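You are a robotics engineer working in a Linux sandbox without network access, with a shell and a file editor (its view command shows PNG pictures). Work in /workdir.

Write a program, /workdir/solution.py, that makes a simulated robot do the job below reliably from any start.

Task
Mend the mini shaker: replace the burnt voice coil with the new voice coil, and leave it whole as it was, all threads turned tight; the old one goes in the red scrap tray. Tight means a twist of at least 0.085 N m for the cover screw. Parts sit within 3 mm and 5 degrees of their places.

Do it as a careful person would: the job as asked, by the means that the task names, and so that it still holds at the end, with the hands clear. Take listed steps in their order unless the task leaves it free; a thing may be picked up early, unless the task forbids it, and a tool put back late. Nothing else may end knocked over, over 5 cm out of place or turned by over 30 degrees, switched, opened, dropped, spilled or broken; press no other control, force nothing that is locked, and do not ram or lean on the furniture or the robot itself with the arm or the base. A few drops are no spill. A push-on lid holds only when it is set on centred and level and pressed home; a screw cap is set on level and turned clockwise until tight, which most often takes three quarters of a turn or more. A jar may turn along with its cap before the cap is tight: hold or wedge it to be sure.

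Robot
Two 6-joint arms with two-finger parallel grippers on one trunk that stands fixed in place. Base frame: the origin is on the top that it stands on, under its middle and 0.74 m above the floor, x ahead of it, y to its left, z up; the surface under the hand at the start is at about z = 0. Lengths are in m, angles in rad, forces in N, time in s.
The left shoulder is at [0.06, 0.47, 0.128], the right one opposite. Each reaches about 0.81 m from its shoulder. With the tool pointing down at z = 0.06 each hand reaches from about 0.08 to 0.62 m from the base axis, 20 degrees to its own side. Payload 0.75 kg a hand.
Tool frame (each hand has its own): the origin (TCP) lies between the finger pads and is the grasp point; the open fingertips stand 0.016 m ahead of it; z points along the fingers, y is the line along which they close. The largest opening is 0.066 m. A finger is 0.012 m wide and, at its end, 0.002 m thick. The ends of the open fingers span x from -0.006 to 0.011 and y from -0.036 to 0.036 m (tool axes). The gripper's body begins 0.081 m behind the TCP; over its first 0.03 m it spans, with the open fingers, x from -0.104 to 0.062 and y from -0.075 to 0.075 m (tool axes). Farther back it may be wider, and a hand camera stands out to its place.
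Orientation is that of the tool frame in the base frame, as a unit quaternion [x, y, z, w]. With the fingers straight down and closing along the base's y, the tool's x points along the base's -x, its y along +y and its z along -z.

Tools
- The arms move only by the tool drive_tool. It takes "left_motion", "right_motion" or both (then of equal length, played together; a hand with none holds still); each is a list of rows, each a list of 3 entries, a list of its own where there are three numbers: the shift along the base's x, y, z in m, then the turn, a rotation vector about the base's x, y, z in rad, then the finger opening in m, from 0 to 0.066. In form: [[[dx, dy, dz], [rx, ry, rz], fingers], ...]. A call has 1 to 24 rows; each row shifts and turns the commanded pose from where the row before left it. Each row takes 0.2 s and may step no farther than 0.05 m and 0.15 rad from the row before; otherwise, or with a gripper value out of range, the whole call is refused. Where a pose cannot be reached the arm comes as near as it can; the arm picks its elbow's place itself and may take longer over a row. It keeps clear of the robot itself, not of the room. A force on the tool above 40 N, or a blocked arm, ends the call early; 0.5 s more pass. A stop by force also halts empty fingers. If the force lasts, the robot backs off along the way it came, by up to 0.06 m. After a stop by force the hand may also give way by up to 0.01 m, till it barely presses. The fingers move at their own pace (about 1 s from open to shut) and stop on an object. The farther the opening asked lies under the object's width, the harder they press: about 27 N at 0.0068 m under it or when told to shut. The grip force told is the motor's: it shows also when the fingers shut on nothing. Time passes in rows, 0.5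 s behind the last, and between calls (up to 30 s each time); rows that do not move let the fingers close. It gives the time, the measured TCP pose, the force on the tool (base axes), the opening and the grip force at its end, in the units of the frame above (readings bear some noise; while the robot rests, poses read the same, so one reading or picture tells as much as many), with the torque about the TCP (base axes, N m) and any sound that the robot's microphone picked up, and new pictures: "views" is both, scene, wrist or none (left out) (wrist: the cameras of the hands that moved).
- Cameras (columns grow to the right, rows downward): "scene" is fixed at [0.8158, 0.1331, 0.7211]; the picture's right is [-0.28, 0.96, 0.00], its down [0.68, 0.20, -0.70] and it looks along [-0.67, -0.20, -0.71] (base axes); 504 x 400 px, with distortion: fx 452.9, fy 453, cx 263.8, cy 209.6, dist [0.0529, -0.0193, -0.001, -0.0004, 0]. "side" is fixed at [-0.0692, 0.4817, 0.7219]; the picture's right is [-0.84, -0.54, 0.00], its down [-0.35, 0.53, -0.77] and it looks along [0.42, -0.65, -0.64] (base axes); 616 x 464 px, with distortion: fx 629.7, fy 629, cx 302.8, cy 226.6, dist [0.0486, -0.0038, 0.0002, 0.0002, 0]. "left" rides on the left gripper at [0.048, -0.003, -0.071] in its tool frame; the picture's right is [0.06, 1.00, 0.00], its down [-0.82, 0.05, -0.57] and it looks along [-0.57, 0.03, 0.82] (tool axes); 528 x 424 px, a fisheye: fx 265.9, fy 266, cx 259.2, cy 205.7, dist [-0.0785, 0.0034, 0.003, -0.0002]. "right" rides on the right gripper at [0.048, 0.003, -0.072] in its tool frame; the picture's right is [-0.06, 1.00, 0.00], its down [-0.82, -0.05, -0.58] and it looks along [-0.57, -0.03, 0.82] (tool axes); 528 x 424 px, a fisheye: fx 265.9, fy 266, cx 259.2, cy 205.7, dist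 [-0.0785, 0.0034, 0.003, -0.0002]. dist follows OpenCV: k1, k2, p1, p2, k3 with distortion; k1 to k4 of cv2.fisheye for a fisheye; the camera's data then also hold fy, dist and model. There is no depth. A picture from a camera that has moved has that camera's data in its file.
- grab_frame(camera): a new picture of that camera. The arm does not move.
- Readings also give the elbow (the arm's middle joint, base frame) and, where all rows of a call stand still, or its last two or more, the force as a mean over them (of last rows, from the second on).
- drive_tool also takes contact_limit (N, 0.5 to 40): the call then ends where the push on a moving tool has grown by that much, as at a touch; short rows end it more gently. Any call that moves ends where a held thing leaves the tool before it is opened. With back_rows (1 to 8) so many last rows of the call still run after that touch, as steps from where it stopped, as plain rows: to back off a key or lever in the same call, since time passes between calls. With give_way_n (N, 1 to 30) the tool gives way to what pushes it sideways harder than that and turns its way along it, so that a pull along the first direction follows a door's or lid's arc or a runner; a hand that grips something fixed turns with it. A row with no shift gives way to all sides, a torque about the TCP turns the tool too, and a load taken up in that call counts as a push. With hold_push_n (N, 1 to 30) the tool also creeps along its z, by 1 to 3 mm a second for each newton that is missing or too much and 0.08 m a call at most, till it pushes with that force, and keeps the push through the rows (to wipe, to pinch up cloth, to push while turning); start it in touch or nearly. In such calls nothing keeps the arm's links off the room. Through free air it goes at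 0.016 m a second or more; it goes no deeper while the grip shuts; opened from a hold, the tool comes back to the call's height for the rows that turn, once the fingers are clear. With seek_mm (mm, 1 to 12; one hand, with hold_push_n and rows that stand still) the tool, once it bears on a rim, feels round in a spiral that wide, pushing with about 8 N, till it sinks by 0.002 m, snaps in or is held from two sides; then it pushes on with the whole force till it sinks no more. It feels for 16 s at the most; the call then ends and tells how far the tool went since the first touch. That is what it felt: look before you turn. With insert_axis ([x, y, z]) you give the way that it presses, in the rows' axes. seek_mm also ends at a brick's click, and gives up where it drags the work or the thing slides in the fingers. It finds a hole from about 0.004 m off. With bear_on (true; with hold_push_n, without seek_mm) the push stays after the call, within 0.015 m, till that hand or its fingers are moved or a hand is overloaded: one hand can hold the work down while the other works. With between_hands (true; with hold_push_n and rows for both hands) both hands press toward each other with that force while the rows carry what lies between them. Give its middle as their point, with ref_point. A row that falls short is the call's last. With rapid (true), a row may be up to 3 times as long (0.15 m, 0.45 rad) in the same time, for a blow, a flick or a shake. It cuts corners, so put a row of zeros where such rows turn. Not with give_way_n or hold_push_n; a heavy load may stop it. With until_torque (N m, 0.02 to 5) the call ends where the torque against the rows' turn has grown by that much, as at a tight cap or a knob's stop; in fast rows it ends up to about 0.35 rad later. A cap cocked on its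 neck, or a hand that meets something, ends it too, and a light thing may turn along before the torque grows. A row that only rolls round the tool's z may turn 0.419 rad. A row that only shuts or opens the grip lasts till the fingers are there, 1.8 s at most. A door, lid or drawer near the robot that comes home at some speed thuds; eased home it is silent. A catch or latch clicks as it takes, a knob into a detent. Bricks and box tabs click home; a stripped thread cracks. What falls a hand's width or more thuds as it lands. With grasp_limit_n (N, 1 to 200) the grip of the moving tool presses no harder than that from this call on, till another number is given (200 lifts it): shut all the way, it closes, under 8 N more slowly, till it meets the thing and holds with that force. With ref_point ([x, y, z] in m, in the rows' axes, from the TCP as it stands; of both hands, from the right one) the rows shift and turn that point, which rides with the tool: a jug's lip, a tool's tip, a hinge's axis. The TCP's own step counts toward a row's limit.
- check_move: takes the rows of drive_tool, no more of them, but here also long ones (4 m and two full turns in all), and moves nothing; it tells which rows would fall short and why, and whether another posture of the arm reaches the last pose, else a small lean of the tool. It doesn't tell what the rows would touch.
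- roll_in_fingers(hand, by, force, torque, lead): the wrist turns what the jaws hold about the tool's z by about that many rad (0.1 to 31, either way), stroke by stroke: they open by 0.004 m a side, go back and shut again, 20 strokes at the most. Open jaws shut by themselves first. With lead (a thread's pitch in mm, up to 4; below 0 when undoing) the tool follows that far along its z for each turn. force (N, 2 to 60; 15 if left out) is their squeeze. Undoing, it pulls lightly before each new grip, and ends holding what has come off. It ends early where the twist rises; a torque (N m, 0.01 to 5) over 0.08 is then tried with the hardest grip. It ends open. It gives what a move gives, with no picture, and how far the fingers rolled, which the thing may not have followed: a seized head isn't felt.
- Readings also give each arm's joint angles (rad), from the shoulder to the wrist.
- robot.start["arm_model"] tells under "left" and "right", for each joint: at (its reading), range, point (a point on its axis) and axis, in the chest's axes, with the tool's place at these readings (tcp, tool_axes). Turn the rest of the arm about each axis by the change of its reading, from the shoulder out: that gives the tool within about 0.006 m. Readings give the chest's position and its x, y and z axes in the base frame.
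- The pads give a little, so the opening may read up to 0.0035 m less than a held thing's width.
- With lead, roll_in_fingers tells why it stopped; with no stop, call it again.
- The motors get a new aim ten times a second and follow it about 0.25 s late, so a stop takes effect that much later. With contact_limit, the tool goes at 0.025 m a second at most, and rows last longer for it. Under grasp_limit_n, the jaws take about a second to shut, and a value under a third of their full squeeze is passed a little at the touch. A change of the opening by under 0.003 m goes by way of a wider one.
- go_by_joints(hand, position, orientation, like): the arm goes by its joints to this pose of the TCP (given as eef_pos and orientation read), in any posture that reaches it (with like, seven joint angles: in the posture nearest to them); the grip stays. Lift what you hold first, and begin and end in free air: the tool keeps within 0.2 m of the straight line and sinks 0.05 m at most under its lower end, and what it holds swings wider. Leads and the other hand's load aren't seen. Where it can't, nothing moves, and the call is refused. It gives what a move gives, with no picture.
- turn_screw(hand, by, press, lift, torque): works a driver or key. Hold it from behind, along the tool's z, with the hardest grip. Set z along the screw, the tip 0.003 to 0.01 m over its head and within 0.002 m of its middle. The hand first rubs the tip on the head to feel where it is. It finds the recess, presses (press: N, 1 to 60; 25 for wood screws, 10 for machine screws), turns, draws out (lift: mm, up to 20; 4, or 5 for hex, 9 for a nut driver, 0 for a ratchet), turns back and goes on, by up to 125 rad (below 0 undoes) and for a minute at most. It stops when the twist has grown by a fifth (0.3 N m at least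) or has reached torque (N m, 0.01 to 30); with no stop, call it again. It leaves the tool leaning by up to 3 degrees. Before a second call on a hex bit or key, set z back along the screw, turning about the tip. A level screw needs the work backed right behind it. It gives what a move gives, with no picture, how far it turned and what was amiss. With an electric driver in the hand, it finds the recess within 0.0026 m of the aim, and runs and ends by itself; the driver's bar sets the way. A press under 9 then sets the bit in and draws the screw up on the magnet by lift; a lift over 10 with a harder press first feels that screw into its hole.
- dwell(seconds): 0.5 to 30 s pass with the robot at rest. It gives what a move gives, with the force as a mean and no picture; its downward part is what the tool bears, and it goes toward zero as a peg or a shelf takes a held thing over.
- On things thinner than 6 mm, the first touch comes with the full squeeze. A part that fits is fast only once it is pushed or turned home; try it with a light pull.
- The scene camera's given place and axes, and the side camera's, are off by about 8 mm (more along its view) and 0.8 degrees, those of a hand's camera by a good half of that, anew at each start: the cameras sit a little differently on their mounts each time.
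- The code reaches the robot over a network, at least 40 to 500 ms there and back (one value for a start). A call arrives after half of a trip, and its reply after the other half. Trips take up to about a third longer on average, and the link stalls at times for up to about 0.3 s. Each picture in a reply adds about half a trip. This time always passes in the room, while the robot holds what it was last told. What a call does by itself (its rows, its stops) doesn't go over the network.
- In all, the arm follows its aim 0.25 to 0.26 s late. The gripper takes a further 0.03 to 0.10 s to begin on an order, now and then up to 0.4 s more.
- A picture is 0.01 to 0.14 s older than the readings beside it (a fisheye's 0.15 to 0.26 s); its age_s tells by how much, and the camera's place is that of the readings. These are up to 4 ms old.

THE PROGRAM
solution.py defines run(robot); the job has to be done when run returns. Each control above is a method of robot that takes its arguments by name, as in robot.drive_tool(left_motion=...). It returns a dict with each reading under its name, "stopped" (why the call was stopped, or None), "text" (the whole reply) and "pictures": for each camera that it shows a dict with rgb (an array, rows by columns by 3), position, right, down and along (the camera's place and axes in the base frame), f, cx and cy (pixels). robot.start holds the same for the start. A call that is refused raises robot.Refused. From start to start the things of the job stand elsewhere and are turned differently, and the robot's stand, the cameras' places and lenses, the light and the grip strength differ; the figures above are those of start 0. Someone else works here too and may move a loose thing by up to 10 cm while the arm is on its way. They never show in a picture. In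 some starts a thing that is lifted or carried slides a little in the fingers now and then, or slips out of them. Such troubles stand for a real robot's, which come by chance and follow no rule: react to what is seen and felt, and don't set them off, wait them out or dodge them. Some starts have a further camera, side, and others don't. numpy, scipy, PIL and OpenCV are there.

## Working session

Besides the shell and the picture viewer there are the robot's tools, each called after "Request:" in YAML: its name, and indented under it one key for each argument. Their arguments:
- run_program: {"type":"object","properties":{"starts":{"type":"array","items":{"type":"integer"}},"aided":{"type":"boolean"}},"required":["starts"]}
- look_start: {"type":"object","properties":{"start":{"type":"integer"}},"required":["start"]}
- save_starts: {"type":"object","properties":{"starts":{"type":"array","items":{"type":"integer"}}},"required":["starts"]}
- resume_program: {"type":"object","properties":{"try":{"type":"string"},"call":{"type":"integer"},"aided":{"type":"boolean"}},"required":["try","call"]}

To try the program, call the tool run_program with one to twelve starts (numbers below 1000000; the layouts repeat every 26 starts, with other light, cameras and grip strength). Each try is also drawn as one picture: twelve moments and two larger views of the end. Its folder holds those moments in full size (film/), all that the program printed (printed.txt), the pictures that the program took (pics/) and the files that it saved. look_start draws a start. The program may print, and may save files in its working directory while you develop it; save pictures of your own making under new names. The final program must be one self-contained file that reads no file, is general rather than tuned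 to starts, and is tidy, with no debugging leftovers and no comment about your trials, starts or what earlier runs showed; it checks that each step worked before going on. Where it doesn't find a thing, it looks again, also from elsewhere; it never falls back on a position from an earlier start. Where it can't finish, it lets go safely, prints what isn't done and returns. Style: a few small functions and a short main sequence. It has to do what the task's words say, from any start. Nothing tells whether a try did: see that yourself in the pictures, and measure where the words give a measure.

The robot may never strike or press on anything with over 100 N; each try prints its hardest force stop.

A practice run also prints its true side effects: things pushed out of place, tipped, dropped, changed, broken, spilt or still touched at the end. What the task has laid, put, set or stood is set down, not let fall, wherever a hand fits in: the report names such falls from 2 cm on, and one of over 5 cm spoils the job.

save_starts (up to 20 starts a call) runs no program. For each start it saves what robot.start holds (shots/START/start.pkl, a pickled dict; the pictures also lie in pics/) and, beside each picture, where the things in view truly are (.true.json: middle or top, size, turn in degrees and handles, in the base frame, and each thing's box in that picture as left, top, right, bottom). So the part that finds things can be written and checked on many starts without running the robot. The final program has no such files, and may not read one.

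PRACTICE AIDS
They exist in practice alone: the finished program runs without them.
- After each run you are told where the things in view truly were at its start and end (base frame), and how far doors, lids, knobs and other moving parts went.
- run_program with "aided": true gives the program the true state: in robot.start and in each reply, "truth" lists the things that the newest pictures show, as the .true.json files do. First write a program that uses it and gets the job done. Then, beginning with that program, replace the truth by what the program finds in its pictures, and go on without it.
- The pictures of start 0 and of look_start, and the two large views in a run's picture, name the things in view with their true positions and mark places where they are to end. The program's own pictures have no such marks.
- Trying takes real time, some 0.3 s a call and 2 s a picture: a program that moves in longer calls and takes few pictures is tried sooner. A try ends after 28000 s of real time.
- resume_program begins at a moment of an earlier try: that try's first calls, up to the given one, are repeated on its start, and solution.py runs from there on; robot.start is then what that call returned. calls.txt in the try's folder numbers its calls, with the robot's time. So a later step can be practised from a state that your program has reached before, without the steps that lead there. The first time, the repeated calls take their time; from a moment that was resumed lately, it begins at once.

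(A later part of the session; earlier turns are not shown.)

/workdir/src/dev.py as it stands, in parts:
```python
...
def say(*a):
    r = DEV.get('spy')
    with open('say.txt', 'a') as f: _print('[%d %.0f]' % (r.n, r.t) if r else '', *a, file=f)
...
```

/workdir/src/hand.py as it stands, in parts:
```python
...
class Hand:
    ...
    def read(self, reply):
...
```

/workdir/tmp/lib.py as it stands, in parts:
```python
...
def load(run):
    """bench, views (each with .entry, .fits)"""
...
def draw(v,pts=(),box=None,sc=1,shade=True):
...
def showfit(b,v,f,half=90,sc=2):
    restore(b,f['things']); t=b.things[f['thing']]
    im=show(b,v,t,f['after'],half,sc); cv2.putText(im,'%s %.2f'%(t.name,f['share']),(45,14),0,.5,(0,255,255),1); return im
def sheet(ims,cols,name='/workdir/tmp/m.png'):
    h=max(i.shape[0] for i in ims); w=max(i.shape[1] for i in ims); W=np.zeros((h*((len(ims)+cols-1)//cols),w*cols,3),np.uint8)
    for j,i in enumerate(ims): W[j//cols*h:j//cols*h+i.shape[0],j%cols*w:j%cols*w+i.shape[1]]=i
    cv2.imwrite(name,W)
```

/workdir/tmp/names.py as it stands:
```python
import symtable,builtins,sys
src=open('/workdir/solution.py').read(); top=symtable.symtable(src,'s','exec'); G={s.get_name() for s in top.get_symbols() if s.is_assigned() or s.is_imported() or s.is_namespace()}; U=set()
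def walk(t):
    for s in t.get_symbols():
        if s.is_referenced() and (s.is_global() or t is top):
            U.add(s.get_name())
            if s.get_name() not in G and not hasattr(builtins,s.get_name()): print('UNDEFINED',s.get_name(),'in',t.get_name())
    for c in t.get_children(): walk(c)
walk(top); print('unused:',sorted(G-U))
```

```bash
cd /workdir
cat > tmp/tr.sh <<'E'
#!/bin/bash
# tr.sh run [starts]: troubles, grouped
cd /workdir/runs; r=$1; shift
for d in $(if [ $# = 0 ]; then ls -d ${r}_start*; else for s in "$@"; do echo ${r}_start$s; done; fi); do echo -n "== $d: "
awk '/STEP/{if(sw)printf " sw%d",sw; if(lo>1)printf " lo%d",lo; sw=0; lo=0; st=$4; if(st>1)printf " |%s%s",st,$1; next} /SWING/{sw++; next} /lowered/{lo++; next} /PRINT Trouble/{sub(/.*Trouble: /,""); m=substr($0,1,60); next} /\]    in /{n=$1; sub(/.*   in /,""); gsub(/ > /,">"); k=m " @" $0; if(k==last)printf "*"; else printf "\n     %s %s",n,k; last=k; next} /Error/{printf "\n   %s",$0} END{print ""}' $d/say.txt; done
E
chmod +x tmp/tr.sh; tmp/tr.sh 041 | cut -c1-220
```

```text
== 041_start52:  |2[49 |3[127 |4[204 |5[235 |6[265 |7[298 |8[342 lo2 |9[410 |10[451 |11[534 |12[610 sw1 |13[655 sw1 |14[686
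     [720 the hex key has slipped in the fingers. @return_key>put>sink>check_aim>check_hold**** lo6 |15[873
== 041_start53:  |2[53
     [69 the fingers have lost a cover screw. @undo>spin>stroke
     [70 the left hand was stopped in row 1 (left hand): the held thi @recover>relax>send>drive |3[158 |4[246 |5[279 |6[307 |7[338 |8[386 |9[446
     [467 the right hand was stopped in row 3 (right hand): the held t @bring>transfer>put>sink>hover>go>move>send>drive |10[514
     [523 a cover screw isn't in its hole. @run_in>spin>gauge******* |11[600
== 041_start54:  |2[49 |3[133 |4[204 |5[235 |6[262 |7[297 lo2 |8[374 |9[437 |10[484 |11[581 |12[650
     [1045 the key won't take hold in a cover screw. @tighten* sw27 |13[1712 sw1 |14[1745
     [1761 the hex key has slipped in the fingers. @return_key>put>sink>check_aim>check_hold******* lo4 |15[1850
     [1854 the hex key has slipped in the fingers. @withdraw>return_key>put>sink>check_aim>check_hold*
     [1891 the hex key doesn't sit right. @withdraw>return_key>put
== 041_start55:  |2[51 |3[140 |4[231 |5[262 |6[298 |7[332
     [375 there is no room for the new coil. @bring>stand_up>set_down******* lo8 |8[581
== 041_start56:  |2[52 |3[140 |4[222 |5[252 |6[281 |7[318 |8[365 |9[426 |10[474 |11[552 |12[620
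     [1021 the key won't take hold in a cover screw. @tighten sw14 |13[1171** sw25 lo9 |14[2280
     [2284 the hex key has slipped in the fingers. @return_key>put>sink>hover>check_hold |15[2318
== 041_start57:  |2[55 |3[147 |4[230 |5[259 |6[290
     [299 the burnt coil has been moved. @bring>transfer>pick******* |7[369
== 041_start58:  |2[55 |3[144 |4[223 |5[253 |6[283 |7[315
     [330 there is no room for the new coil. @bring>stand_up>set_down
     [332 there is no room for the new coil. @recover>set_down****** |8[344
     [346 there is no room for the new coil. @withdraw>recover>set_down
     [348 there is no room for the new coil. @recover>set_down***
== 041_start59:  |2[49 |3[132 |4[217 |5[252 |6[283 |7[317 lo2 |8[373 |9[432 |10[478 |11[558
     [610 the right hand was stopped in row 14 (right hand): the held  @run_in>spin>stroke>roll>send>drive |12[649
     [1054 the key won't take hold in a cover screw. @tighten*** sw41 |13[2278 sw2 |14[2352 lo2 |15[2396
== 041_start60:  |2[53 |3[144 |4[236 |5[268 |6[298 |7[328 lo2 |8[384 |9[440 |10[483 |11[570 |12[642 sw1 |13[687 sw1 |14[727
     [793 the hex key has slipped in the fingers. @return_key>put>sink>check_aim>check_hold
     [902 the hex key won't go into its place. @return_key>put>sink
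     [971 the hex key has slipped in the fingers. @return_key>put>sink>check_aim>check_hold
     [1081 the hex key won't go into its place. @return_key>put>sink* lo42 |15[1255
== 041_start61:  |2[53 |3[147 |4[242 |5[272 |6[301 |7[336 |8[381 lo2 |9[453 |10[504 |11[580 |12[657 sw7 |13[944 sw5 |14[1136 |15[1172
== 041_start62:  |2[51 |3[142 |4[222 |5[252 |6[282 |7[318 |8[364 |9[414 lo2 |10[467 |11[545 |12[615 sw7 |13[891
     [1271 the key won't take hold in a cover screw. @tighten
     [1326 the hex key doesn't sit right. @tighten>return_key>put
     [1733 the key won't take hold in a cover screw. @tighten sw30 lo3 |14[2102
     [2133 the hex key doesn't sit right. @return_key>put* lo3 |15[2227
== 041_start73:  |2[53 |3[159
     [229 the fingers have lost a cover screw. @undo>spin>stroke |4[279 |5[308 |6[338 |7[374 lo2 |8[433 lo2 |9[499 lo2 |10[555 |11[638
     [657 the right hand was stopped in row 5 (right hand): the held t @run_in>spin>stroke>roll>send>drive
     [689 the right hand was stopped in row 1 (right hand): the held t @run_in>spin>stroke>open_to>drive
     [722 the fingers have lost a cover screw. @run_in>spin>stroke |12[793 sw1 |13[843 sw1 |14[877
     [911 the hex key has slipped in the fingers. @return_key>put>sink>check_aim>check_hold******* lo11 |15[1154
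     [1200 the hex key has slipped in the fingers. @withdraw>return_key>put>sink>check_aim>check_hold*
```

```bash
cd /workdir && cat > tmp/sh.py <<'E'
exec(open('/workdir/tmp/lib.py').read())
# sh.py half scale run:n[:thing] ... : best fit of that thing (default: the last fitted) in that look
half=int(sys.argv[1]) or None; sc=float(sys.argv[2]); ims=[]; C={}
for a in sys.argv[3:]:
    run,n,*t=a.split(':'); 
    if run not in C: C[run]=load(run)
    b,V=C[run]; v=[v for v in V if v.n<=int(n)][-1]
    if not v.fits: ims.append(draw(v,sc=sc if half is None else 2*half*sc/528)); continue
    i=int(t[0]) if t else v.fits[-1]['thing']
    ims.append(showfit(b,v,max((f for f in v.fits if f['thing']==i),key=lambda f:f['share']),half,sc))
sheet(ims,min(4,len(ims)))
E
python3 tmp/sh.py 100 2 041_start57:299 041_start52:720 041_start54:1761 041_start54:1891 041_start60:793 041_start62:1326 041_start73:911 041_start56:2284; sed -n '/STEP 6/,/\[300/p' runs/041_start57/say.txt | cut -c1-130;  sed -n '/STEP 14/,/\[721/p' runs/041_start52/say.txt | cut -c1-130
```

```text
[290 580] STEP 6 bring
[290 580] plan burnt coil -> ('left', array([-1.12,  0.7 ,  1.38]))
[294 590]   fit scrap tray 0.90 at [388.8 261.6  15.5] yaw 103 tilt 0.5 moved [ -6.4 -13.    8.6   0.3   0.2   0.1]
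[296 595]   fit shaker 0.73 at [ 366.4 -164.4   38. ] yaw 79 tilt 0.3 moved [ 0.6 -0.8  0.2 -0.2 -0.1 -0.3]
[299 600]   fit shaker 0.56 at [ 366.8 -163.8   38.3] yaw 79 tilt 0.4 moved [ 0.5  0.6  0.2 -0.1 -0.1  0.1]
[299 600] PRINT Trouble: the burnt coil has been moved.
[299 600]    in bring > transfer > pick
[302 606] recover -> None
[302 606] plan burnt coil -> ('left', array([-1.12,  0.7 ,  1.34]))
[304 611]   fit scrap tray 0.90 at [388.5 261.8  15.5] yaw 103 tilt 0.6 moved [-0.3  0.2  0.   0.   0.1  0. ]
[306 616]   fit shaker 0.75 at [ 366.4 -164.3   38. ] yaw 79 tilt 0.3 moved [ 0.1  0.1 -0.  -0.   0.   0. ]
[309 621]   fit shaker 0.53 at [ 366.7 -163.9   38.4] yaw 79 tilt 0.2 moved [ 0.3  0.4  0.4  0.1 -0.   0. ]
[309 621] PRINT Trouble: the burnt coil has been moved.
[309 621]    in bring > transfer > pick
[312 627] recover -> None
[312 627] plan burnt coil -> ('left', array([-1.12,  0.7 ,  1.34]))
[314 632]   fit scrap tray 0.90 at [388.8 261.9  15.5] yaw 103 tilt 0.6 moved [ 0.3  0.   0.   0.   0.1 -0. ]
[316 637]   fit shaker 0.75 at [ 366.8 -164.2   37.8] yaw 79 tilt 0.3 moved [ 0.4  0.1 -0.2  0.  -0.  -0. ]
[319 642]   fit shaker 0.57 at [ 366.4 -163.9   38.7] yaw 79 tilt 0.3 moved [-0.4  0.3  0.8 -0.   0.   0.1]
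[319 642] PRINT Trouble: the burnt coil has been moved.
[319 642]    in bring > transfer > pick
[322 649] recover -> None
[322 649] plan burnt coil -> ('left', array([-1.12,  0.7 ,  1.34]))
[324 654]   fit scrap tray 0.90 at [388.6 261.8  15.6] yaw 103 tilt 0.6 moved [-0.1 -0.1  0.1 -0.   0.   0. ]
[326 659]   fit shaker 0.72 at [ 366.5 -164.4   37.8] yaw 79 tilt 0.3 moved [-0.2 -0.2 -0.1 -0.   0.  -0. ]
[329 664]   fit shaker 0.55 at [ 366.6 -163.8   38.3] yaw 79 tilt 0.2 moved [ 0.1  0.5  0.6  0.1 -0.   0. ]
[329 664] PRINT Trouble: the burnt coil has been moved.
[329 664]    in bring > transfer > pick
[332 670] recover -> None
[332 670] plan burnt coil -> ('left', array([-1.12,  0.7 ,  1.34]))
[334 675]   fit scrap tray 0.90 at [388.6 261.9  15.7] yaw 103 tilt 0.6 moved [-0.1  0.1  0.  -0.  -0.  -0. ]
[336 680]   fit shaker 0.66 at [ 366.7 -164.7   38. ] yaw 79 tilt 0.3 moved [ 0.2 -0.3  0.2 -0.   0.   0. ]
[339 685]   fit shaker 0.55 at [ 366.5 -163.8   38. ] yaw 79 tilt 0.2 moved [-0.2  0.9  0.   0.1 -0.1  0. ]
[339 685] PRINT Trouble: the burnt coil has been moved.
[339 685]    in bring > transfer > pick
[342 692] recover -> None
[342 692] plan burnt coil -> ('left', array([-1.12,  0.7 ,  1.34]))
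[344 697]   fit scrap tray 0.90 at [388.5 261.7  15.6] yaw 103 tilt 0.6 moved [-0.1 -0.2 -0.  -0.  -0.  -0. ]
[346 702]   fit shaker 0.74 at [ 366.5 -164.5   38. ] yaw 79 tilt 0.3 moved [-0.2  0.2  0.1  0.   0.  -0.1]
[349 707]   fit shaker 0.55 at [ 366.5 -163.8   38.1] yaw 79 tilt 0.3 moved [ 0.   0.7  0.1 -0.  -0.1  0.1]
[349 707] PRINT Trouble: the burnt coil has been moved.
[349 707]    in bring > transfer > pick
[352 713] recover -> None
[352 713] plan burnt coil -> ('left', array([-1.12,  0.7 ,  1.34]))
[354 718]   fit scrap tray 0.90 at [388.6 261.7  15.3] yaw 103 tilt 0.7 moved [ 0.1  0.  -0.3  0.   0.1  0. ]
[356 724]   fit shaker 0.68 at [ 366.6 -164.4   38.1] yaw 79 tilt 0.3 moved [ 0.1  0.1  0.  -0.   0.   0. ]
[359 728]   fit shaker 0.55 at [ 366.5 -163.7   38. ] yaw 79 tilt 0.3 moved [-0.1  0.7 -0.1  0.  -0.1 -0. ]
[359 728] PRINT Trouble: the burnt coil has been moved.
[359 728]    in bring > transfer > pick
[362 734] recover -> None
[362 734] plan burnt coil -> ('left', array([-1.12,  0.7 ,  1.34]))
[364 740]   fit scrap tray 0.90 at [388.7 261.7  15.7] yaw 103 tilt 0.7 moved [ 0.1 -0.1  0.4  0.1 -0.  -0. ]
[366 745]   fit shaker 0.73 at [ 366.8 -164.3   38. ] yaw 79 tilt 0.3 moved [ 0.2  0.1 -0.  -0.  -0.1 -0. ]
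[369 749]   fit shaker 0.55 at [ 366.8 -163.9   38.4] yaw 79 tilt 0.4 moved [-0.1  0.4  0.4 -0.  -0.1  0.1]
[369 749] PRINT Trouble: the burnt coil has been moved.
[369 749]    in bring > transfer > pick
[369 749] STEP 7 withdraw
[372 756] recover -> None
[373 762] KEPT 8 373
[373 762] PRINT Not done: scrapping the burnt coil, fitting the new coil, fitting the flexure ring, fitting the cover, running the
[373 762] END cpu 38
[686 1151] STEP 14 return_key
[690 1158]   fit hex key 0.77 at [ 375.7 -448.3  108.6] yaw 6 tilt 0.8 moved [-0.1 -0.  -0.3  0.4  0.2 -0.2]
[690 1158]   fit key's holder 1.00 at [ 372.5 -448.6   19.8] yaw 6 tilt 0.3 moved [-0.8  0.  -0.   0.1  0.2  0. ]
[692 1160]   fit hex key 0.57 at [ 374.2 -448.5   95.2] yaw 5 tilt 3.2 moved [ 1.9  0.4  1.9  0.1 -2.8  0.4]
[692 1160]   fit hex key 0.58 at [ 374.2 -448.4   95.2] yaw 6 tilt 3.3 moved [ 1.9  0.5  1.9 -0.1 -2.9  0.9]
[692 1160]   fit hex key 0.75 at [ 372.3 -448.8   93.3] yaw 5 tilt 0.5 moved [ 0.   0.1  7.  -0.2  0.   0.3]
[692 1160]   fit key's holder 1.00 at [ 372.6 -448.7   20. ] yaw 6 tilt 0.3 moved [ 0.1 -0.1  0.2  0.   0.   0. ]
[718 1199] lowered from [-0.4 -0.2 34.8] miss [ 0.8  0.2 -0.5 -0.1 -0.5  0.1]
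[720 1200]   fit hex key 0.55 at [ 373.2 -448.3   55.1] yaw 6 tilt 0.5 moved [-0.4  0.1  0.3 -0.2  0.3 -0.3]
[720 1200]   fit hex key 0.53 at [ 373.8 -448.6   55.1] yaw 5 tilt 1.1 moved [ 0.2 -0.1  0.4  0.1 -0.3 -1.1]
[720 1200]   fit hex key 0.57 at [ 372.  -448.5   54.2] yaw 6 tilt 1.1 moved [-1.5 -0.   6.5 -0.3  1.8 -0.4]
[720 1200]   fit hex key 0.53 at [ 371.6 -448.4   53.5] yaw 5 tilt 1.9 moved [-1.9  0.  12.7  0.1  2.7 -0.8]
[720 1200] PRINT Trouble: the hex key has slipped in the fingers.
[720 1200]    in return_key > put > sink > check_aim > check_hold
[722 1204] recover -> None
[724 1206]   fit hex key 0.83 at [ 372.8 -447.4  105.2] yaw 5 tilt 0.9 moved [-0.1 -0.   0.4 -0.2  0.  -0.5]
[724 1206]   fit key's holder 1.00 at [ 372.6 -448.5   20.2] yaw 6 tilt 0.4 moved [-0.   0.1  0.2 -0.  -0.1 -0. ]
[726 1208]   fit hex key 0.74 at [ 368.5 -447.9   89. ] yaw 5 tilt 0.2 moved [-0.  -0.   0.1  0.1  0.1 -0.2]
[726 1208]   fit key's holder 0.97 at [ 372.7 -448.6   20.4] yaw 6 tilt 0.4 moved [ 0.1 -0.   0.1  0.   0.   0. ]
[747 1240] lowered from [-0.2 -0.1 34.7] miss [ 1.5  0.7 -0.6  0.  -0.5  0.6]
[749 1241]   fit hex key 0.54 at [ 374.7 -448.3   55.5] yaw 6 tilt 0.7 moved [-0.4 -0.1 -0.  -0.2  0.4 -0.1]
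[749 1241]   fit hex key 0.53 at [ 374.  -448.3   55.1] yaw 6 tilt 0.5 moved [-1.1 -0.2 -0.4 -0.4  1.3  0.1]
[749 1241]   fit hex key 0.51 at [ 373.7 -448.4   54.8] yaw 6 tilt 0.9 moved [-1.5 -0.3  6.3 -0.5  1.8  0.1]
[749 1241]   fit hex key 0.51 at [ 373.6 -448.4   54.5] yaw 6 tilt 1.1 moved [-1.6 -0.3 13.  -0.4  2.1 -0.1]
[749 1241] PRINT Trouble: the hex key has slipped in the fingers.
[749 1241]    in return_key > put > sink > check_aim > check_hold
[751 1246] recover -> None
[753 1247]   fit hex key 0.81 at [ 373.5 -448.8  107.2] yaw 6 tilt 0.5 moved [-0.3 -0.2 -0.1 -0.4  0.4  0.1]
[753 1247]   fit key's holder 0.99 at [ 373.8 -448.7   20.1] yaw 6 tilt 0.3 moved [ 1.1 -0.1 -0.3 -0.   0.1 -0. ]
[755 1250]   fit hex key 0.77 at [ 374.7 -448.7   94.8] yaw 6 tilt 2.3 moved [ 1.3  0.1  1.1  0.1 -1.8 -0. ]
[755 1250]   fit key's holder 0.94 at [ 373.7 -449.3   20. ] yaw 6 tilt 0.3 moved [-0.1 -0.6 -0.1 -0.   0.  -0. ]
[776 1281] lowered from [-0.4 -0.2 34.4] miss [ 2.2  0.2  0.8  0.4 -0.7 -0.3]
[778 1282]   fit hex key 0.52 at [ 375.8 -448.8   56. ] yaw 5 tilt 0.5 moved [-0.5 -0.   0.1  0.   0.7 -0.1]
[778 1282]   fit hex key 0.55 at [ 375.  -448.9   55.4] yaw 4 tilt 1.0 moved [-1.2 -0.2 -0.4  0.4  1.8 -1. ]
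[778 1282]   fit hex key 0.53 at [ 373.9 -449.    54.7] yaw 5 tilt 2.2 moved [-2.4 -0.2  5.9  0.   3.2 -0.5]
[778 1282]   fit hex key 0.17 at [ 376.1 -449.5   47. ] yaw 3 tilt 2.7 moved [-0.2 -0.7  5.2  2.2  0.2 -2.2]
[778 1282] PRINT Trouble: the hex key has slipped in the fingers.
[778 1282]    in return_key > put > sink > check_aim > check_hold
[780 1286] recover -> None
[782 1288]   fit hex key 0.77 at [ 372.2 -448.5  106.8] yaw 5 tilt 2.0 moved [-2.1 -0.2 -0.5 -0.3  2.5 -0. ]
[782 1288]   fit key's holder 1.00 at [ 372.1 -449.2   20.1] yaw 6 tilt 0.3 moved [-1.6  0.1  0.1  0.1  0.1  0. ]
[784 1290]   fit hex key 0.75 at [ 372.6 -450.1   95.8] yaw 5 tilt 1.1 moved [ 0.6 -0.   0.2  0.1 -0.7 -0.1]
[784 1290]   fit key's holder 0.98 at [ 372.3 -449.1   20.2] yaw 6 tilt 0.3 moved [ 0.2  0.1  0.1  0.  -0.   0. ]
[809 1328] lowered from [-0.4 -0.  34.6] miss [ 1.6  0.3  0.4  0.1 -0.4 -0. ]
[811 1329]   fit hex key 0.54 at [ 372.8 -448.8   55.6] yaw 6 tilt 0.4 moved [-0.6  0.  -0.2 -0.   0.9  0.1]
[811 1329]   fit hex key 0.52 at [ 373.6 -449.    55.8] yaw 4 tilt 1.2 moved [ 0.1 -0.1  0.   1.   0.2 -1.9]
[811 1329]   fit hex key 0.54 at [ 370.5 -449.2   54.2] yaw 5 tilt 3.3 moved [-2.9 -0.3  5.4 -0.2  3.8 -0.4]
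[811 1329]   fit hex key 0.18 at [ 372.  -449.6   48.8] yaw 4 tilt 1.8 moved [-1.4 -0.8  7.   1.7  0.2 -1.3]
[811 1329] PRINT Trouble: the hex key has slipped in the fingers.
[811 1329]    in return_key > put > sink > check_aim > check_hold
[813 1333] recover -> None
[815 1335]   fit hex key 0.82 at [ 371.8 -448.9  107.3] yaw 6 tilt 1.2 moved [-1.2 -0.1 -0.6 -0.1  1.6 -0. ]
[815 1335]   fit key's holder 1.00 at [ 371.  -449.    20.3] yaw 6 tilt 0.3 moved [-1.3  0.1  0.1  0.1 -0.   0. ]
[817 1337]   fit hex key 0.79 at [ 370.8 -449.9   95.3] yaw 6 tilt 1.0 moved [ 0.4  0.   0.5  0.1 -0.6 -0.1]
[817 1337]   fit key's holder 1.00 at [ 370.8 -448.9   20.2] yaw 6 tilt 0.3 moved [-0.2  0.1 -0.1  0.  -0.   0. ]
[839 1370] lowered from [-0.2  0.2 34.3] miss [ 1.9  0.3  0.   0.  -0.7  0.3]
[841 1371]   fit hex key 0.60 at [ 372.1 -448.8   55.4] yaw 6 tilt 0.5 moved [-1.  -0.1 -0.3 -0.3  1.4  0.2]
[841 1371]   fit hex key 0.52 at [ 369.5 -448.9   53.9] yaw 6 tilt 3.7 moved [-3.6 -0.2 -1.7 -0.5  4.6  0.3]
[841 1371]   fit hex key 0.58 at [ 369.7 -449.    54.1] yaw 6 tilt 3.5 moved [-3.4 -0.3  5.4 -0.4  4.4  0. ]
[841 1371]   fit hex key 0.15 at [ 373.  -449.5   46.5] yaw 5 tilt 2.7 moved [-0.2 -0.8  4.9  2.2 -0.3 -1.3]
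[841 1371] PRINT Trouble: the hex key has slipped in the fingers.
[841 1371]    in return_key > put > sink > check_aim > check_hold
[843 1376] recover -> None
[845 1377]   fit hex key 0.77 at [ 370.3 -448.9  107. ] yaw 6 tilt 1.0 moved [-1.  -0.  -0.4 -0.1  1.5  0.1]
[845 1377]   fit key's holder 1.00 at [ 371.3 -448.7   20.2] yaw 6 tilt 0.4 moved [ 0.5  0.2 -0.   0.1 -0.1 -0. ]
[847 1379]   fit hex key 0.79 at [ 371.5 -449.2   94.9] yaw 6 tilt 1.5 moved [ 0.6  0.   0.8  0.  -1.1  0. ]
[847 1379]   fit key's holder 0.98 at [ 371.6 -448.9   20.2] yaw 6 tilt 0.4 moved [ 0.3 -0.1 -0.  -0.   0.  -0. ]
[868 1411] lowered from [-0.4 -0.  34.7] miss [ 2.4  0.5  0.4  0.1 -0.8  0.2]
[870 1412]   fit hex key 0.58 at [ 373.2 -448.6   55.3] yaw 6 tilt 0.8 moved [-1.3 -0.2 -0.6 -0.2  2.  -0.1]
[870 1412]   fit hex key 0.69 at [ 370.1 -448.9   53.6] yaw 6 tilt 4.7 moved [-4.4 -0.5 -2.3 -0.3  5.9 -0.5]
[870 1412]   fit key's holder 0.93 at [ 371.4 -448.7   20.2] yaw 6 tilt 0.4 moved [-0.1  0.2 -0.   0.   0.   0. ]
[870 1412] sink hex key -> None
[873 1416]   fit hex key 0.81 at [ 366.5 -448.9   54.5] yaw 6 tilt 2.5 moved [-3.7  0.   0.9  0.1 -2.2  0.3]
[873 1416]   fit key's holder 1.00 at [ 371.6 -448.6   19. ] yaw 6 tilt 0.4 moved [ 0.1  0.1 -1.2  0.  -0.  -0. ]
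[873 1416] sits hex key -> True
[873 1416] KEPT 15 873
[873 1416] STEP 15 withdraw
[876 1421] recover -> None
[877 1425] PRINT The shaker is mended.
[877 1425] END cpu 47
```

View /workdir/tmp/m.png

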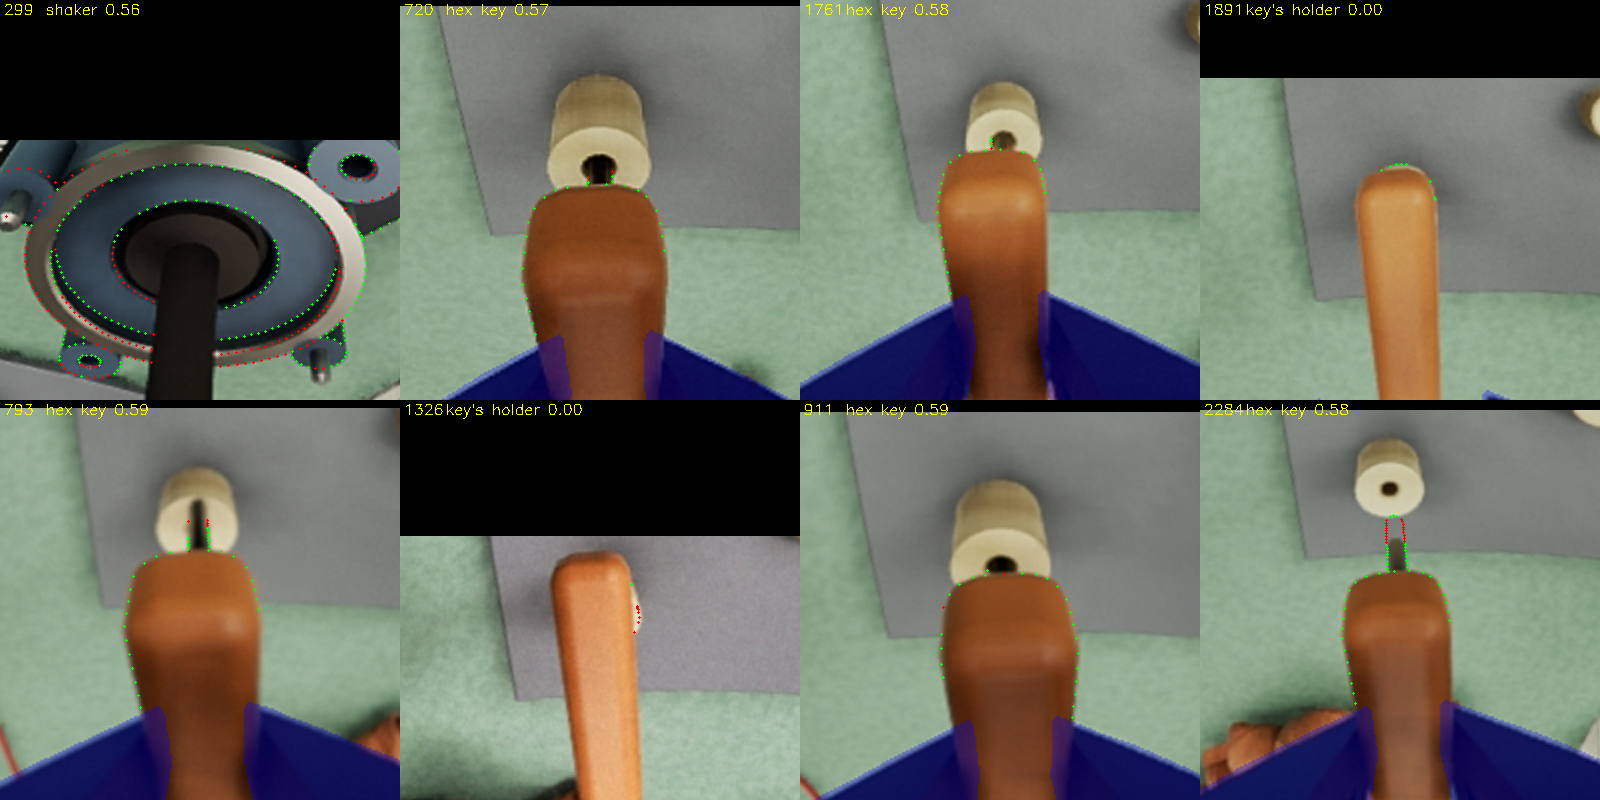

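```bash
cd /workdir && wc -l src/*.py && cat b.sh && cat src/kin.py src/vis.py
```

```text
  215 src/bench.py
  241 src/carry.py
  113 src/dev.py
  258 src/hand.py
  117 src/kin.py
   50 src/main.py
  147 src/models.py
  148 src/screws.py
   10 src/t1.py
   17 src/t2.py
   15 src/t3.py
   22 src/t4.py
   27 src/t5.py
   34 src/t6.py
   13 src/t7.py
  259 src/vis.py
 1686 total
#!/bin/bash
cd /workdir/src; cat kin.py vis.py models.py hand.py bench.py carry.py screws.py main.py dev.py > ../solution.py
[ -n "$1" ] && echo "$1" >> ../solution.py
cd ..; python3 -m pyflakes solution.py 2>/dev/null; python3 tmp/names.py; [ -z "$1" ] && python3 tmp/smoke.py; true
from itertools import product

import cv2
import numpy as np
from scipy import ndimage
from scipy.optimize import least_squares
from scipy.spatial import ConvexHull
from scipy.spatial.transform import Rotation

# ---------------------------------------------------------------- rigid motions

UP = np.array([0.0, 0.0, 1.0])


def rot(vector):
    return Rotation.from_rotvec(vector).as_matrix()


def rotvec(matrix):
    return Rotation.from_matrix(matrix[:3, :3]).as_rotvec()


def pose(position=(0, 0, 0), turn=np.eye(3)):
    frame = np.eye(4)
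    frame[:3, :3], frame[:3, 3] = turn, position
    return frame


def inv(frame):
    return pose(-frame[:3, :3].T @ frame[:3, 3], frame[:3, :3].T)


def apply(frame, points):
    return np.asarray(points, float) @ frame[:3, :3].T + frame[:3, 3]


def nudge(frame, step):
    """The frame shifted by step[:3] and turned about its origin by step[3:], in the outer axes."""
    return pose(frame[:3, 3] + step[:3], rot(step[3:]) @ frame[:3, :3])


def gap(target, frame):
    """The step that nudges frame onto target."""
    return np.r_[target[:3, 3] - frame[:3, 3], rotvec(target[:3, :3] @ frame[:3, :3].T)]


def raised(frame, height):
    return pose(UP * height) @ frame


def turned(frame, pivot, turn):
    """The frame turned about a point by a rotation vector."""
    return pose(pivot, rot(turn)) @ pose(-np.asarray(pivot)) @ frame


def upright(position, yaw=0.0):
    return pose(position, rot(UP * yaw))


def hanging(position, yaw=0.0, pitch=0.0):
    """A tool pose with the fingers down; pitch swings the fingertips away from the camera's side."""
    return pose(position, rot(UP * yaw) @ rot([0, np.pi - pitch, 0]))


def yaw_of(frame):
    return np.arctan2(-frame[0, 1], frame[1, 1])


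def wrap(angle, period=2 * np.pi):
    return (angle + period / 2) % period - period / 2


def unit(vector):
    return vector / np.maximum(np.linalg.norm(vector, axis=-1, keepdims=True), 1e-12)


class Chain:
    """The kinematics of one arm, from the robot's own description of it."""

    def __init__(self, start, side):
        model = start["arm_model"][side]
        chest = pose(start["chest position"])
        self.used = [i for i, (low, high) in enumerate(model["range"]) if high > low]
        self.zero = np.array(model["at"])[self.used]
        self.limits = np.array(model["range"])[self.used]
        self.points = apply(chest, np.array(model["point"])[self.used])
        self.axes = unit(np.array(model["axis"])[self.used])
        self.tool = chest @ pose(model["tcp"], Rotation.from_matrix(np.array(model["tool_axes"]).T).as_matrix())
        self.shoulder, self.handed = self.points[1], np.sign(self.axes[5] @ self.tool[:3, 2])

    def links(self, q):
        """The tool's pose, and each joint's point and axis."""
        frame, points, axes = np.eye(4), [], []
        for point, axis, turn in zip(self.points, self.axes, rot(self.axes * (q - self.zero)[:, None])):
            points.append(apply(frame, point))
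            axes.append(frame[:3, :3] @ axis)
            frame = frame @ pose(point - turn @ point, turn)
        return frame @ self.tool, np.array(points), np.array(axes)

    def forward(self, q):
        return self.links(q)[0]

    def jacobian(self, q):
        tool, points, axes = self.links(q)
        return tool, np.vstack([np.cross(axes, tool[:3, 3] - points).T, axes.T])

    def inverse(self, target, seed):
        """The joint angles near seed that come nearest to target, the joints' limits aside."""
        q = np.array(seed, float)
        for _ in range(40):
            tool, jacobian = self.jacobian(q)
            error = gap(target, tool)
            if np.abs(error).max() < 2e-6:
                break
            step = np.linalg.solve(jacobian.T @ jacobian + 1e-6 * np.eye(6), jacobian.T @ error)
            q += step * min(1.0, 0.4 / np.abs(step).max())
        return q


# ---------------------------------------------------------------- pictures

MAT = (0.55, 0.65, 0.55)  # every picture is scaled so that the bench mat has this colour
CONTRAST = np.array([[0.4, 0.4, 0.4], [-1.2, 2.4, -1.2], [0.8, 0.0, -0.8]])  # brightness, greenness, warmth


def mat_colour(rgb):
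    lit = rgb[rgb[..., 1] > 0.2]
    green = lit[:, 1] / np.maximum(lit[:, ::2].max(1), 0.05)
    return np.median(lit[np.abs(green - np.percentile(green, 85)) < 0.04], axis=0)


class View:
    """One picture of a hand's fisheye camera; frame is the camera's pose in the base frame."""

    def __init__(self, picture):
        raw = np.asarray(picture["rgb"])[:, :, :3].astype(np.float32) / 255
        self.rgb = raw * (MAT / mat_colour(cv2.blur(raw, (5, 5))[::3, ::3])).astype(np.float32)
        self.glare = (raw[..., 1] > 0.97) & (raw.min(2) > 0.8)
        axes = np.array([picture["right"], picture["down"], picture["along"]], float).T
        self.frame = self.told = pose(picture["position"], Rotation.from_matrix(axes).as_matrix())
        self.focal = np.array([picture["f"], picture.get("fy", picture["f"])])
        self.centre = np.array([picture["cx"], picture["cy"]])
        self.dist = np.array(picture.get("dist", np.zeros(4)), float)
        rows, columns = np.indices(self.glare.shape)
        self.hidden = np.hypot(columns - self.centre[0], rows - self.centre[1]) > 0.97 * self.focal[0]

    def bend(self, angle):
        return angle * (1 + sum(k * angle ** (2 * i + 2) for i, k in enumerate(self.dist)))

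    def pixels(self, points):
        """Where points given in the camera's own axes show."""
        aside = np.maximum(np.hypot(points[..., 0], points[..., 1]), 1e-9)
        radius = self.bend(np.minimum(np.arctan2(aside, points[..., 2]), 1.6))
        return points[..., :2] * (radius / aside)[..., None] * self.focal + self.centre

    def project(self, points):
        return self.pixels(apply(inv(self.frame), points))

    def rays(self, pixels):
        """The directions of pixels in the camera's own axes."""
        flat = (np.asarray(pixels, float) - self.centre) / self.focal
        radius = np.maximum(np.linalg.norm(flat, axis=-1), 1e-9)
        table = np.linspace(0, 1.6, 800)
        angle = np.interp(radius, self.bend(table), table)
        return np.concatenate([flat * (np.sin(angle) / radius)[..., None], np.cos(angle)[..., None]], -1)

    def on_level(self, pixels, height):
        """Where the rays of pixels meet the level plane at that height."""
        rays = self.rays(pixels) @ self.frame[:3, :3].T
        reach = (height - self.frame[2, 3]) / np.minimum(rays[..., 2], -0.02)
        return self.frame[:3, 3] + rays * reach[..., None]

    def sample(self, pixels, image=None):
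        image = self.rgb if image is None else image
        flat = np.asarray(pixels, np.float32).reshape(-1, 2)
        planes = image.reshape(image.shape[:2] + (-1,))
        values = [ndimage.map_coordinates(planes[..., i], flat[:, ::-1].T, order=1, mode="nearest")
                  for i in range(planes.shape[2])]
        return np.stack(values, -1).reshape(np.shape(pixels)[:-1] + image.shape[2:])

    def shows(self, pixels):
        column, row = np.moveaxis(np.round(pixels).astype(int), -1, 0)
        height, width = self.hidden.shape
        inside = (column > 0) & (column < width - 1) & (row > 0) & (row < height - 1)
        return inside & ~self.hidden[row.clip(0, height - 1), column.clip(0, width - 1)]


# ---------------------------------------------------------------- models and their fit to a picture


class Drum:
    """An upright cylinder of a model, with a bore if it is a ring; tones are (top, side, bore's wall)."""

    def __init__(self, x, y, radius, low, high, tones, bore=0.0):
        self.middle, self.radius, self.bore = np.array([x, y]), radius, bore
        self.low, self.high, self.tones = low, high, tones

    def span(self, eye, rays, radius):
        """Where rays enter and leave the endless cylinder of that radius."""
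        start = eye[:2] - self.middle
        a = np.maximum((rays[:, :2] ** 2).sum(1), 1e-12)
        b = rays[:, :2] @ start
        square = b * b - a * (start @ start - radius ** 2)
        root = np.sqrt(np.maximum(square, 0))
        return np.where(square > 0, (-b - root) / a, np.inf), np.where(square > 0, (-b + root) / a, -np.inf)

    def hit(self, eye, rays):
        """The distance along each ray, and which of the tones it meets."""
        levels = (np.array([[self.low], [self.high]]) - eye[2]) / np.where(rays[:, 2] == 0, 1e-9, rays[:, 2])
        enter, leave = self.span(eye, rays, self.radius)
        face = (enter > levels.min(0)).astype(int)
        enter, leave = np.maximum(enter, levels.min(0)), np.minimum(leave, levels.max(0))
        if self.bore:
            hole_in, hole_out = self.span(eye, rays, self.bore)
            through = (enter > hole_in) & (enter < hole_out)
            enter, face = np.where(through, hole_out, enter), np.where(through, 2, face)
        return np.where((enter < leave) & (enter > 0), enter, np.inf), face

    def edges(self, eye, spacing):
        """Points on the rims and outlines, and the direction of the edge at each."""
        points, along = [], []
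        for radius in filter(None, (self.radius, self.bore)):
            angles = np.linspace(0, 2 * np.pi, int(np.clip(2 * np.pi * radius / spacing, 16, 100)), endpoint=False)
            out = np.c_[np.cos(angles), np.sin(angles), 0 * angles]
            for height in (self.low, self.high):
                points.append(np.r_[self.middle, height] + radius * out)
                along.append(np.cross(UP, out))
        towards = eye[:2] - self.middle
        count = int((self.high - self.low) / spacing)
        if count and np.hypot(*towards) > 1.1 * self.radius:
            for sign in (-1, 1):
                angle = np.arctan2(towards[1], towards[0]) + sign * np.arccos(self.radius / np.hypot(*towards))
                foot = self.middle + self.radius * np.array([np.cos(angle), np.sin(angle)])
                points.append(np.c_[np.tile(foot, (count, 1)), np.linspace(self.low, self.high, count + 2)[1:-1]])
                along.append(np.tile(UP, (count, 1)))
        return np.vstack(points), np.vstack(along)


class Backdrop(Drum):
    """A drum that only lends its tone to the ground round a model."""

    def edges(self, eye, spacing):
        return np.zeros((2, 0, 3))


class Slab:
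    """An upright box of a model; tones are (top, side)."""

    def __init__(self, x, y, half_x, half_y, low, high, tones, yaw=0.0):
        self.corners = np.array([[x - half_x, y - half_y, low], [x + half_x, y + half_y, high]])
        self.tones, self.turn = tones, rot(UP * yaw)

    def hit(self, eye, rays):
        rays = rays @ self.turn
        walls = (self.corners[:, None] - eye @ self.turn) / np.where(rays == 0, 1e-9, rays)
        enter, leave = walls.min(0).max(1), walls.max(0).min(1)
        return np.where((enter < leave) & (enter > 0), enter, np.inf), (walls.min(0).argmax(1) < 2).astype(int)

    def edges(self, eye, spacing):
        points, along = [], []
        for axis in (0, 1):
            ends = self.corners[:, axis]
            run = np.linspace(*ends, int((ends[1] - ends[0]) / spacing / 2) + 2)[1:-1]
            for across in self.corners[:, 1 - axis]:
                for height in self.corners[:, 2]:
                    line = np.full((len(run), 3), height)
                    line[:, axis], line[:, 1 - axis] = run, across
                    points.append(line)
                    along.append(np.tile(np.eye(3)[axis], (len(run), 1)))
        return np.vstack(points) @ self.turn.T, np.vstack(along) @ self.turn.T


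class Bar:
    """A box of a model with rounded edges, all of one tone."""

    def __init__(self, height, halves, radius, tone):
        self.middle, self.core, self.radius, self.tones = UP * height, np.array(halves) - radius, radius, (tone,)
        ball = unit(np.random.default_rng(0).normal(size=(1500, 3)))
        self.skin = self.middle + self.core * np.sign(ball) + radius * ball

    def hit(self, eye, rays):
        near = self.middle
        for _ in range(20):
            reach = ((near - eye) * rays).sum(1)
            passing = eye + rays * reach[:, None]
            near = np.clip(passing, self.middle - self.core, self.middle + self.core)
        inside = self.radius ** 2 - ((passing - near) ** 2).sum(1)
        return np.where((inside > 0) & (reach > 0), reach - np.sqrt(np.abs(inside)), np.inf), np.zeros(len(rays), int)

    def edges(self, eye, spacing):
        seen = Rotation.align_vectors([UP], [self.middle - eye])[0].apply(self.skin - eye)
        loop = self.skin[ConvexHull(seen[:, :2] / seen[:, 2:]).vertices]
        loop = np.vstack([loop, loop[0]])
        run = np.r_[0, np.cumsum(np.linalg.norm(np.diff(loop, axis=0), axis=1))]
        stops = np.linspace(0, run[-1], 80, endpoint=False)
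        along = lambda ahead: np.array([np.interp(stops + ahead, run, column) for column in loop.T]).T
        return along(0), unit(along(0.0004) - along(-0.0004))


def trace(scene, rays):
    """For rays from the camera into a scene of (solids, pose in the camera's axes): the depth, tone and owner met."""
    depth, owner = np.full(len(rays), np.inf), np.full(len(rays), -1)
    tone = np.tile(MAT, (len(rays), 1))
    for index, (solids, frame) in enumerate(scene):
        eye, local = inv(frame)[:3, 3], rays @ frame[:3, :3]
        for solid in solids:
            reach, face = solid.hit(eye, local)
            nearer = reach < depth
            depth[nearer], owner[nearer] = reach[nearer], index
            tone[nearer] = np.array(solid.tones, float)[face[nearer]]
    return depth, tone, owner


def outline(view, solids, frame, others, spacing=0.002):
    """The model's edges that should show: their points, pixels, normals in the picture and change of tone."""
    parts = [solid.edges(inv(frame)[:3, 3], spacing) for solid in solids]
    points, along = (np.vstack(column) for column in zip(*parts))
    seen = apply(frame, points)
    pixels = view.pixels(seen)
    normals = unit(view.pixels(apply(frame, points + 1e-4 * along)) - pixels)[:, ::-1] * [1, -1]
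    scene = [(solids, frame)] + list(others)
    depth = trace(scene, unit(seen))[0]
    keep = (depth > np.linalg.norm(seen, axis=1) - 0.0008) & view.shows(pixels + 3 * normals) & view.shows(pixels - 3 * normals)
    index = np.flatnonzero(keep)
    probes = pixels[index] + np.array([-2.2, -0.3, 0.3, 2.2])[:, None, None] * normals[index]
    tones = trace(scene, view.rays(probes.reshape(-1, 2)))[1].reshape(4, -1, 3)
    near, across, far = np.linalg.norm(np.diff(tones, axis=0) @ CONTRAST.T, axis=2)
    good = (near + far < 0.25 * across) & (across > 0.2)
    return points[index[good]], pixels[index[good]], normals[index[good]], (tones[2] - tones[1])[good]


def find_edges(view, pixels, normals, change, reach):
    """How far along its normal each edge truly lies, and its strength as a share of the expected one."""
    steps = np.arange(-reach - 2, reach + 2.01, 0.5)
    where = pixels[:, None] + steps[None, :, None] * normals[:, None]
    change = change @ CONTRAST.T
    profile = np.einsum("nsc,nc->ns", view.sample(where) @ CONTRAST.T, change / (change ** 2).sum(1, keepdims=True))
    slope = ndimage.gaussian_filter1d(profile, 1.4, axis=1, order=1, mode="nearest") * 7
    slope[~view.shows(where)] = 0
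    peak = 4 + (np.minimum(slope, 0.9 + 0.1 * slope) * np.exp(-0.35 * (steps / reach) ** 2))[:, 4:-4].argmax(1)
    rows = np.arange(len(peak))
    for _ in range(2):
        peak = np.clip(peak + slope[rows[:, None], peak[:, None] + [-1, 0, 1]].argmax(1) - 1, 1, len(steps) - 2)
    before, at, after = (slope[rows, peak + k] for k in (-1, 0, 1))
    shift = np.clip(0.5 * (before - after) / np.minimum(before - 2 * at + after, -1e-9), -1, 1)
    return steps[peak] + 0.5 * shift, at


def fit_pose(view, solids, frame, spread, centre, riders, others):
    """Fits a model, whose pose in the camera's axes is about frame, to the picture's edges.

    spread tells how far the pose may be off, along and about the axes of centre, a frame within the model.
    The riders move with it and the others stand still; both may hide parts of it. Gives the pose and the share of the expected edges that were found there.
    """
    step = np.zeros(6)
    placed = lambda step: frame @ centre @ pose(step[:3], rot(step[3:])) @ inv(centre)
    prior = np.diag(1 / np.square(spread))
    widest = np.clip(2 * max(spread[:3]) * view.focal[0] / np.linalg.norm((frame @ centre)[:3, 3]), 4, 16)
    for reach in np.r_[np.geomspace(widest, 2, 3 + int(widest > 8)), 2]:
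        scene = others + [(shape, placed(step) @ local) for shape, local in riders]
        points, pixels, normals, change = outline(view, solids, placed(step), scene)
        if len(points) < 12:
            return frame, 0.0
        offset, strength = find_edges(view, pixels, normals, change, reach)
        misfit = lambda step: ((view.pixels(apply(placed(step), points)) - pixels) * normals).sum(1) - offset
        slopes = np.array([(misfit(step + 1e-6 * axis) + offset) / 1e-6 for axis in np.eye(6)]).T
        slopes = np.c_[slopes, -change.mean(1)]
        begin, bloom = step.copy(), 0.0
        for width in np.array([3, 2, 1.4, 1, 1]) * max(0.4, reach / 6):
            residual = slopes @ np.r_[step - begin, bloom] - offset
            weight = (strength > 0.25) / (1 + (residual / width) ** 2) / (2 * width) ** 2
            normal = slopes.T @ (slopes * weight[:, None]) + np.diag(np.r_[np.diag(prior), 1 / 0.3 ** 2])
            pull = slopes.T @ (weight * residual) + np.r_[prior @ step, (bloom - 0.3) / 0.3 ** 2]
            update = np.linalg.solve(normal, pull)
            step, bloom = step - update[:6], bloom - update[6]
    return placed(step), np.mean((strength > 0.25) & (np.abs(residual) < 0.8))
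```

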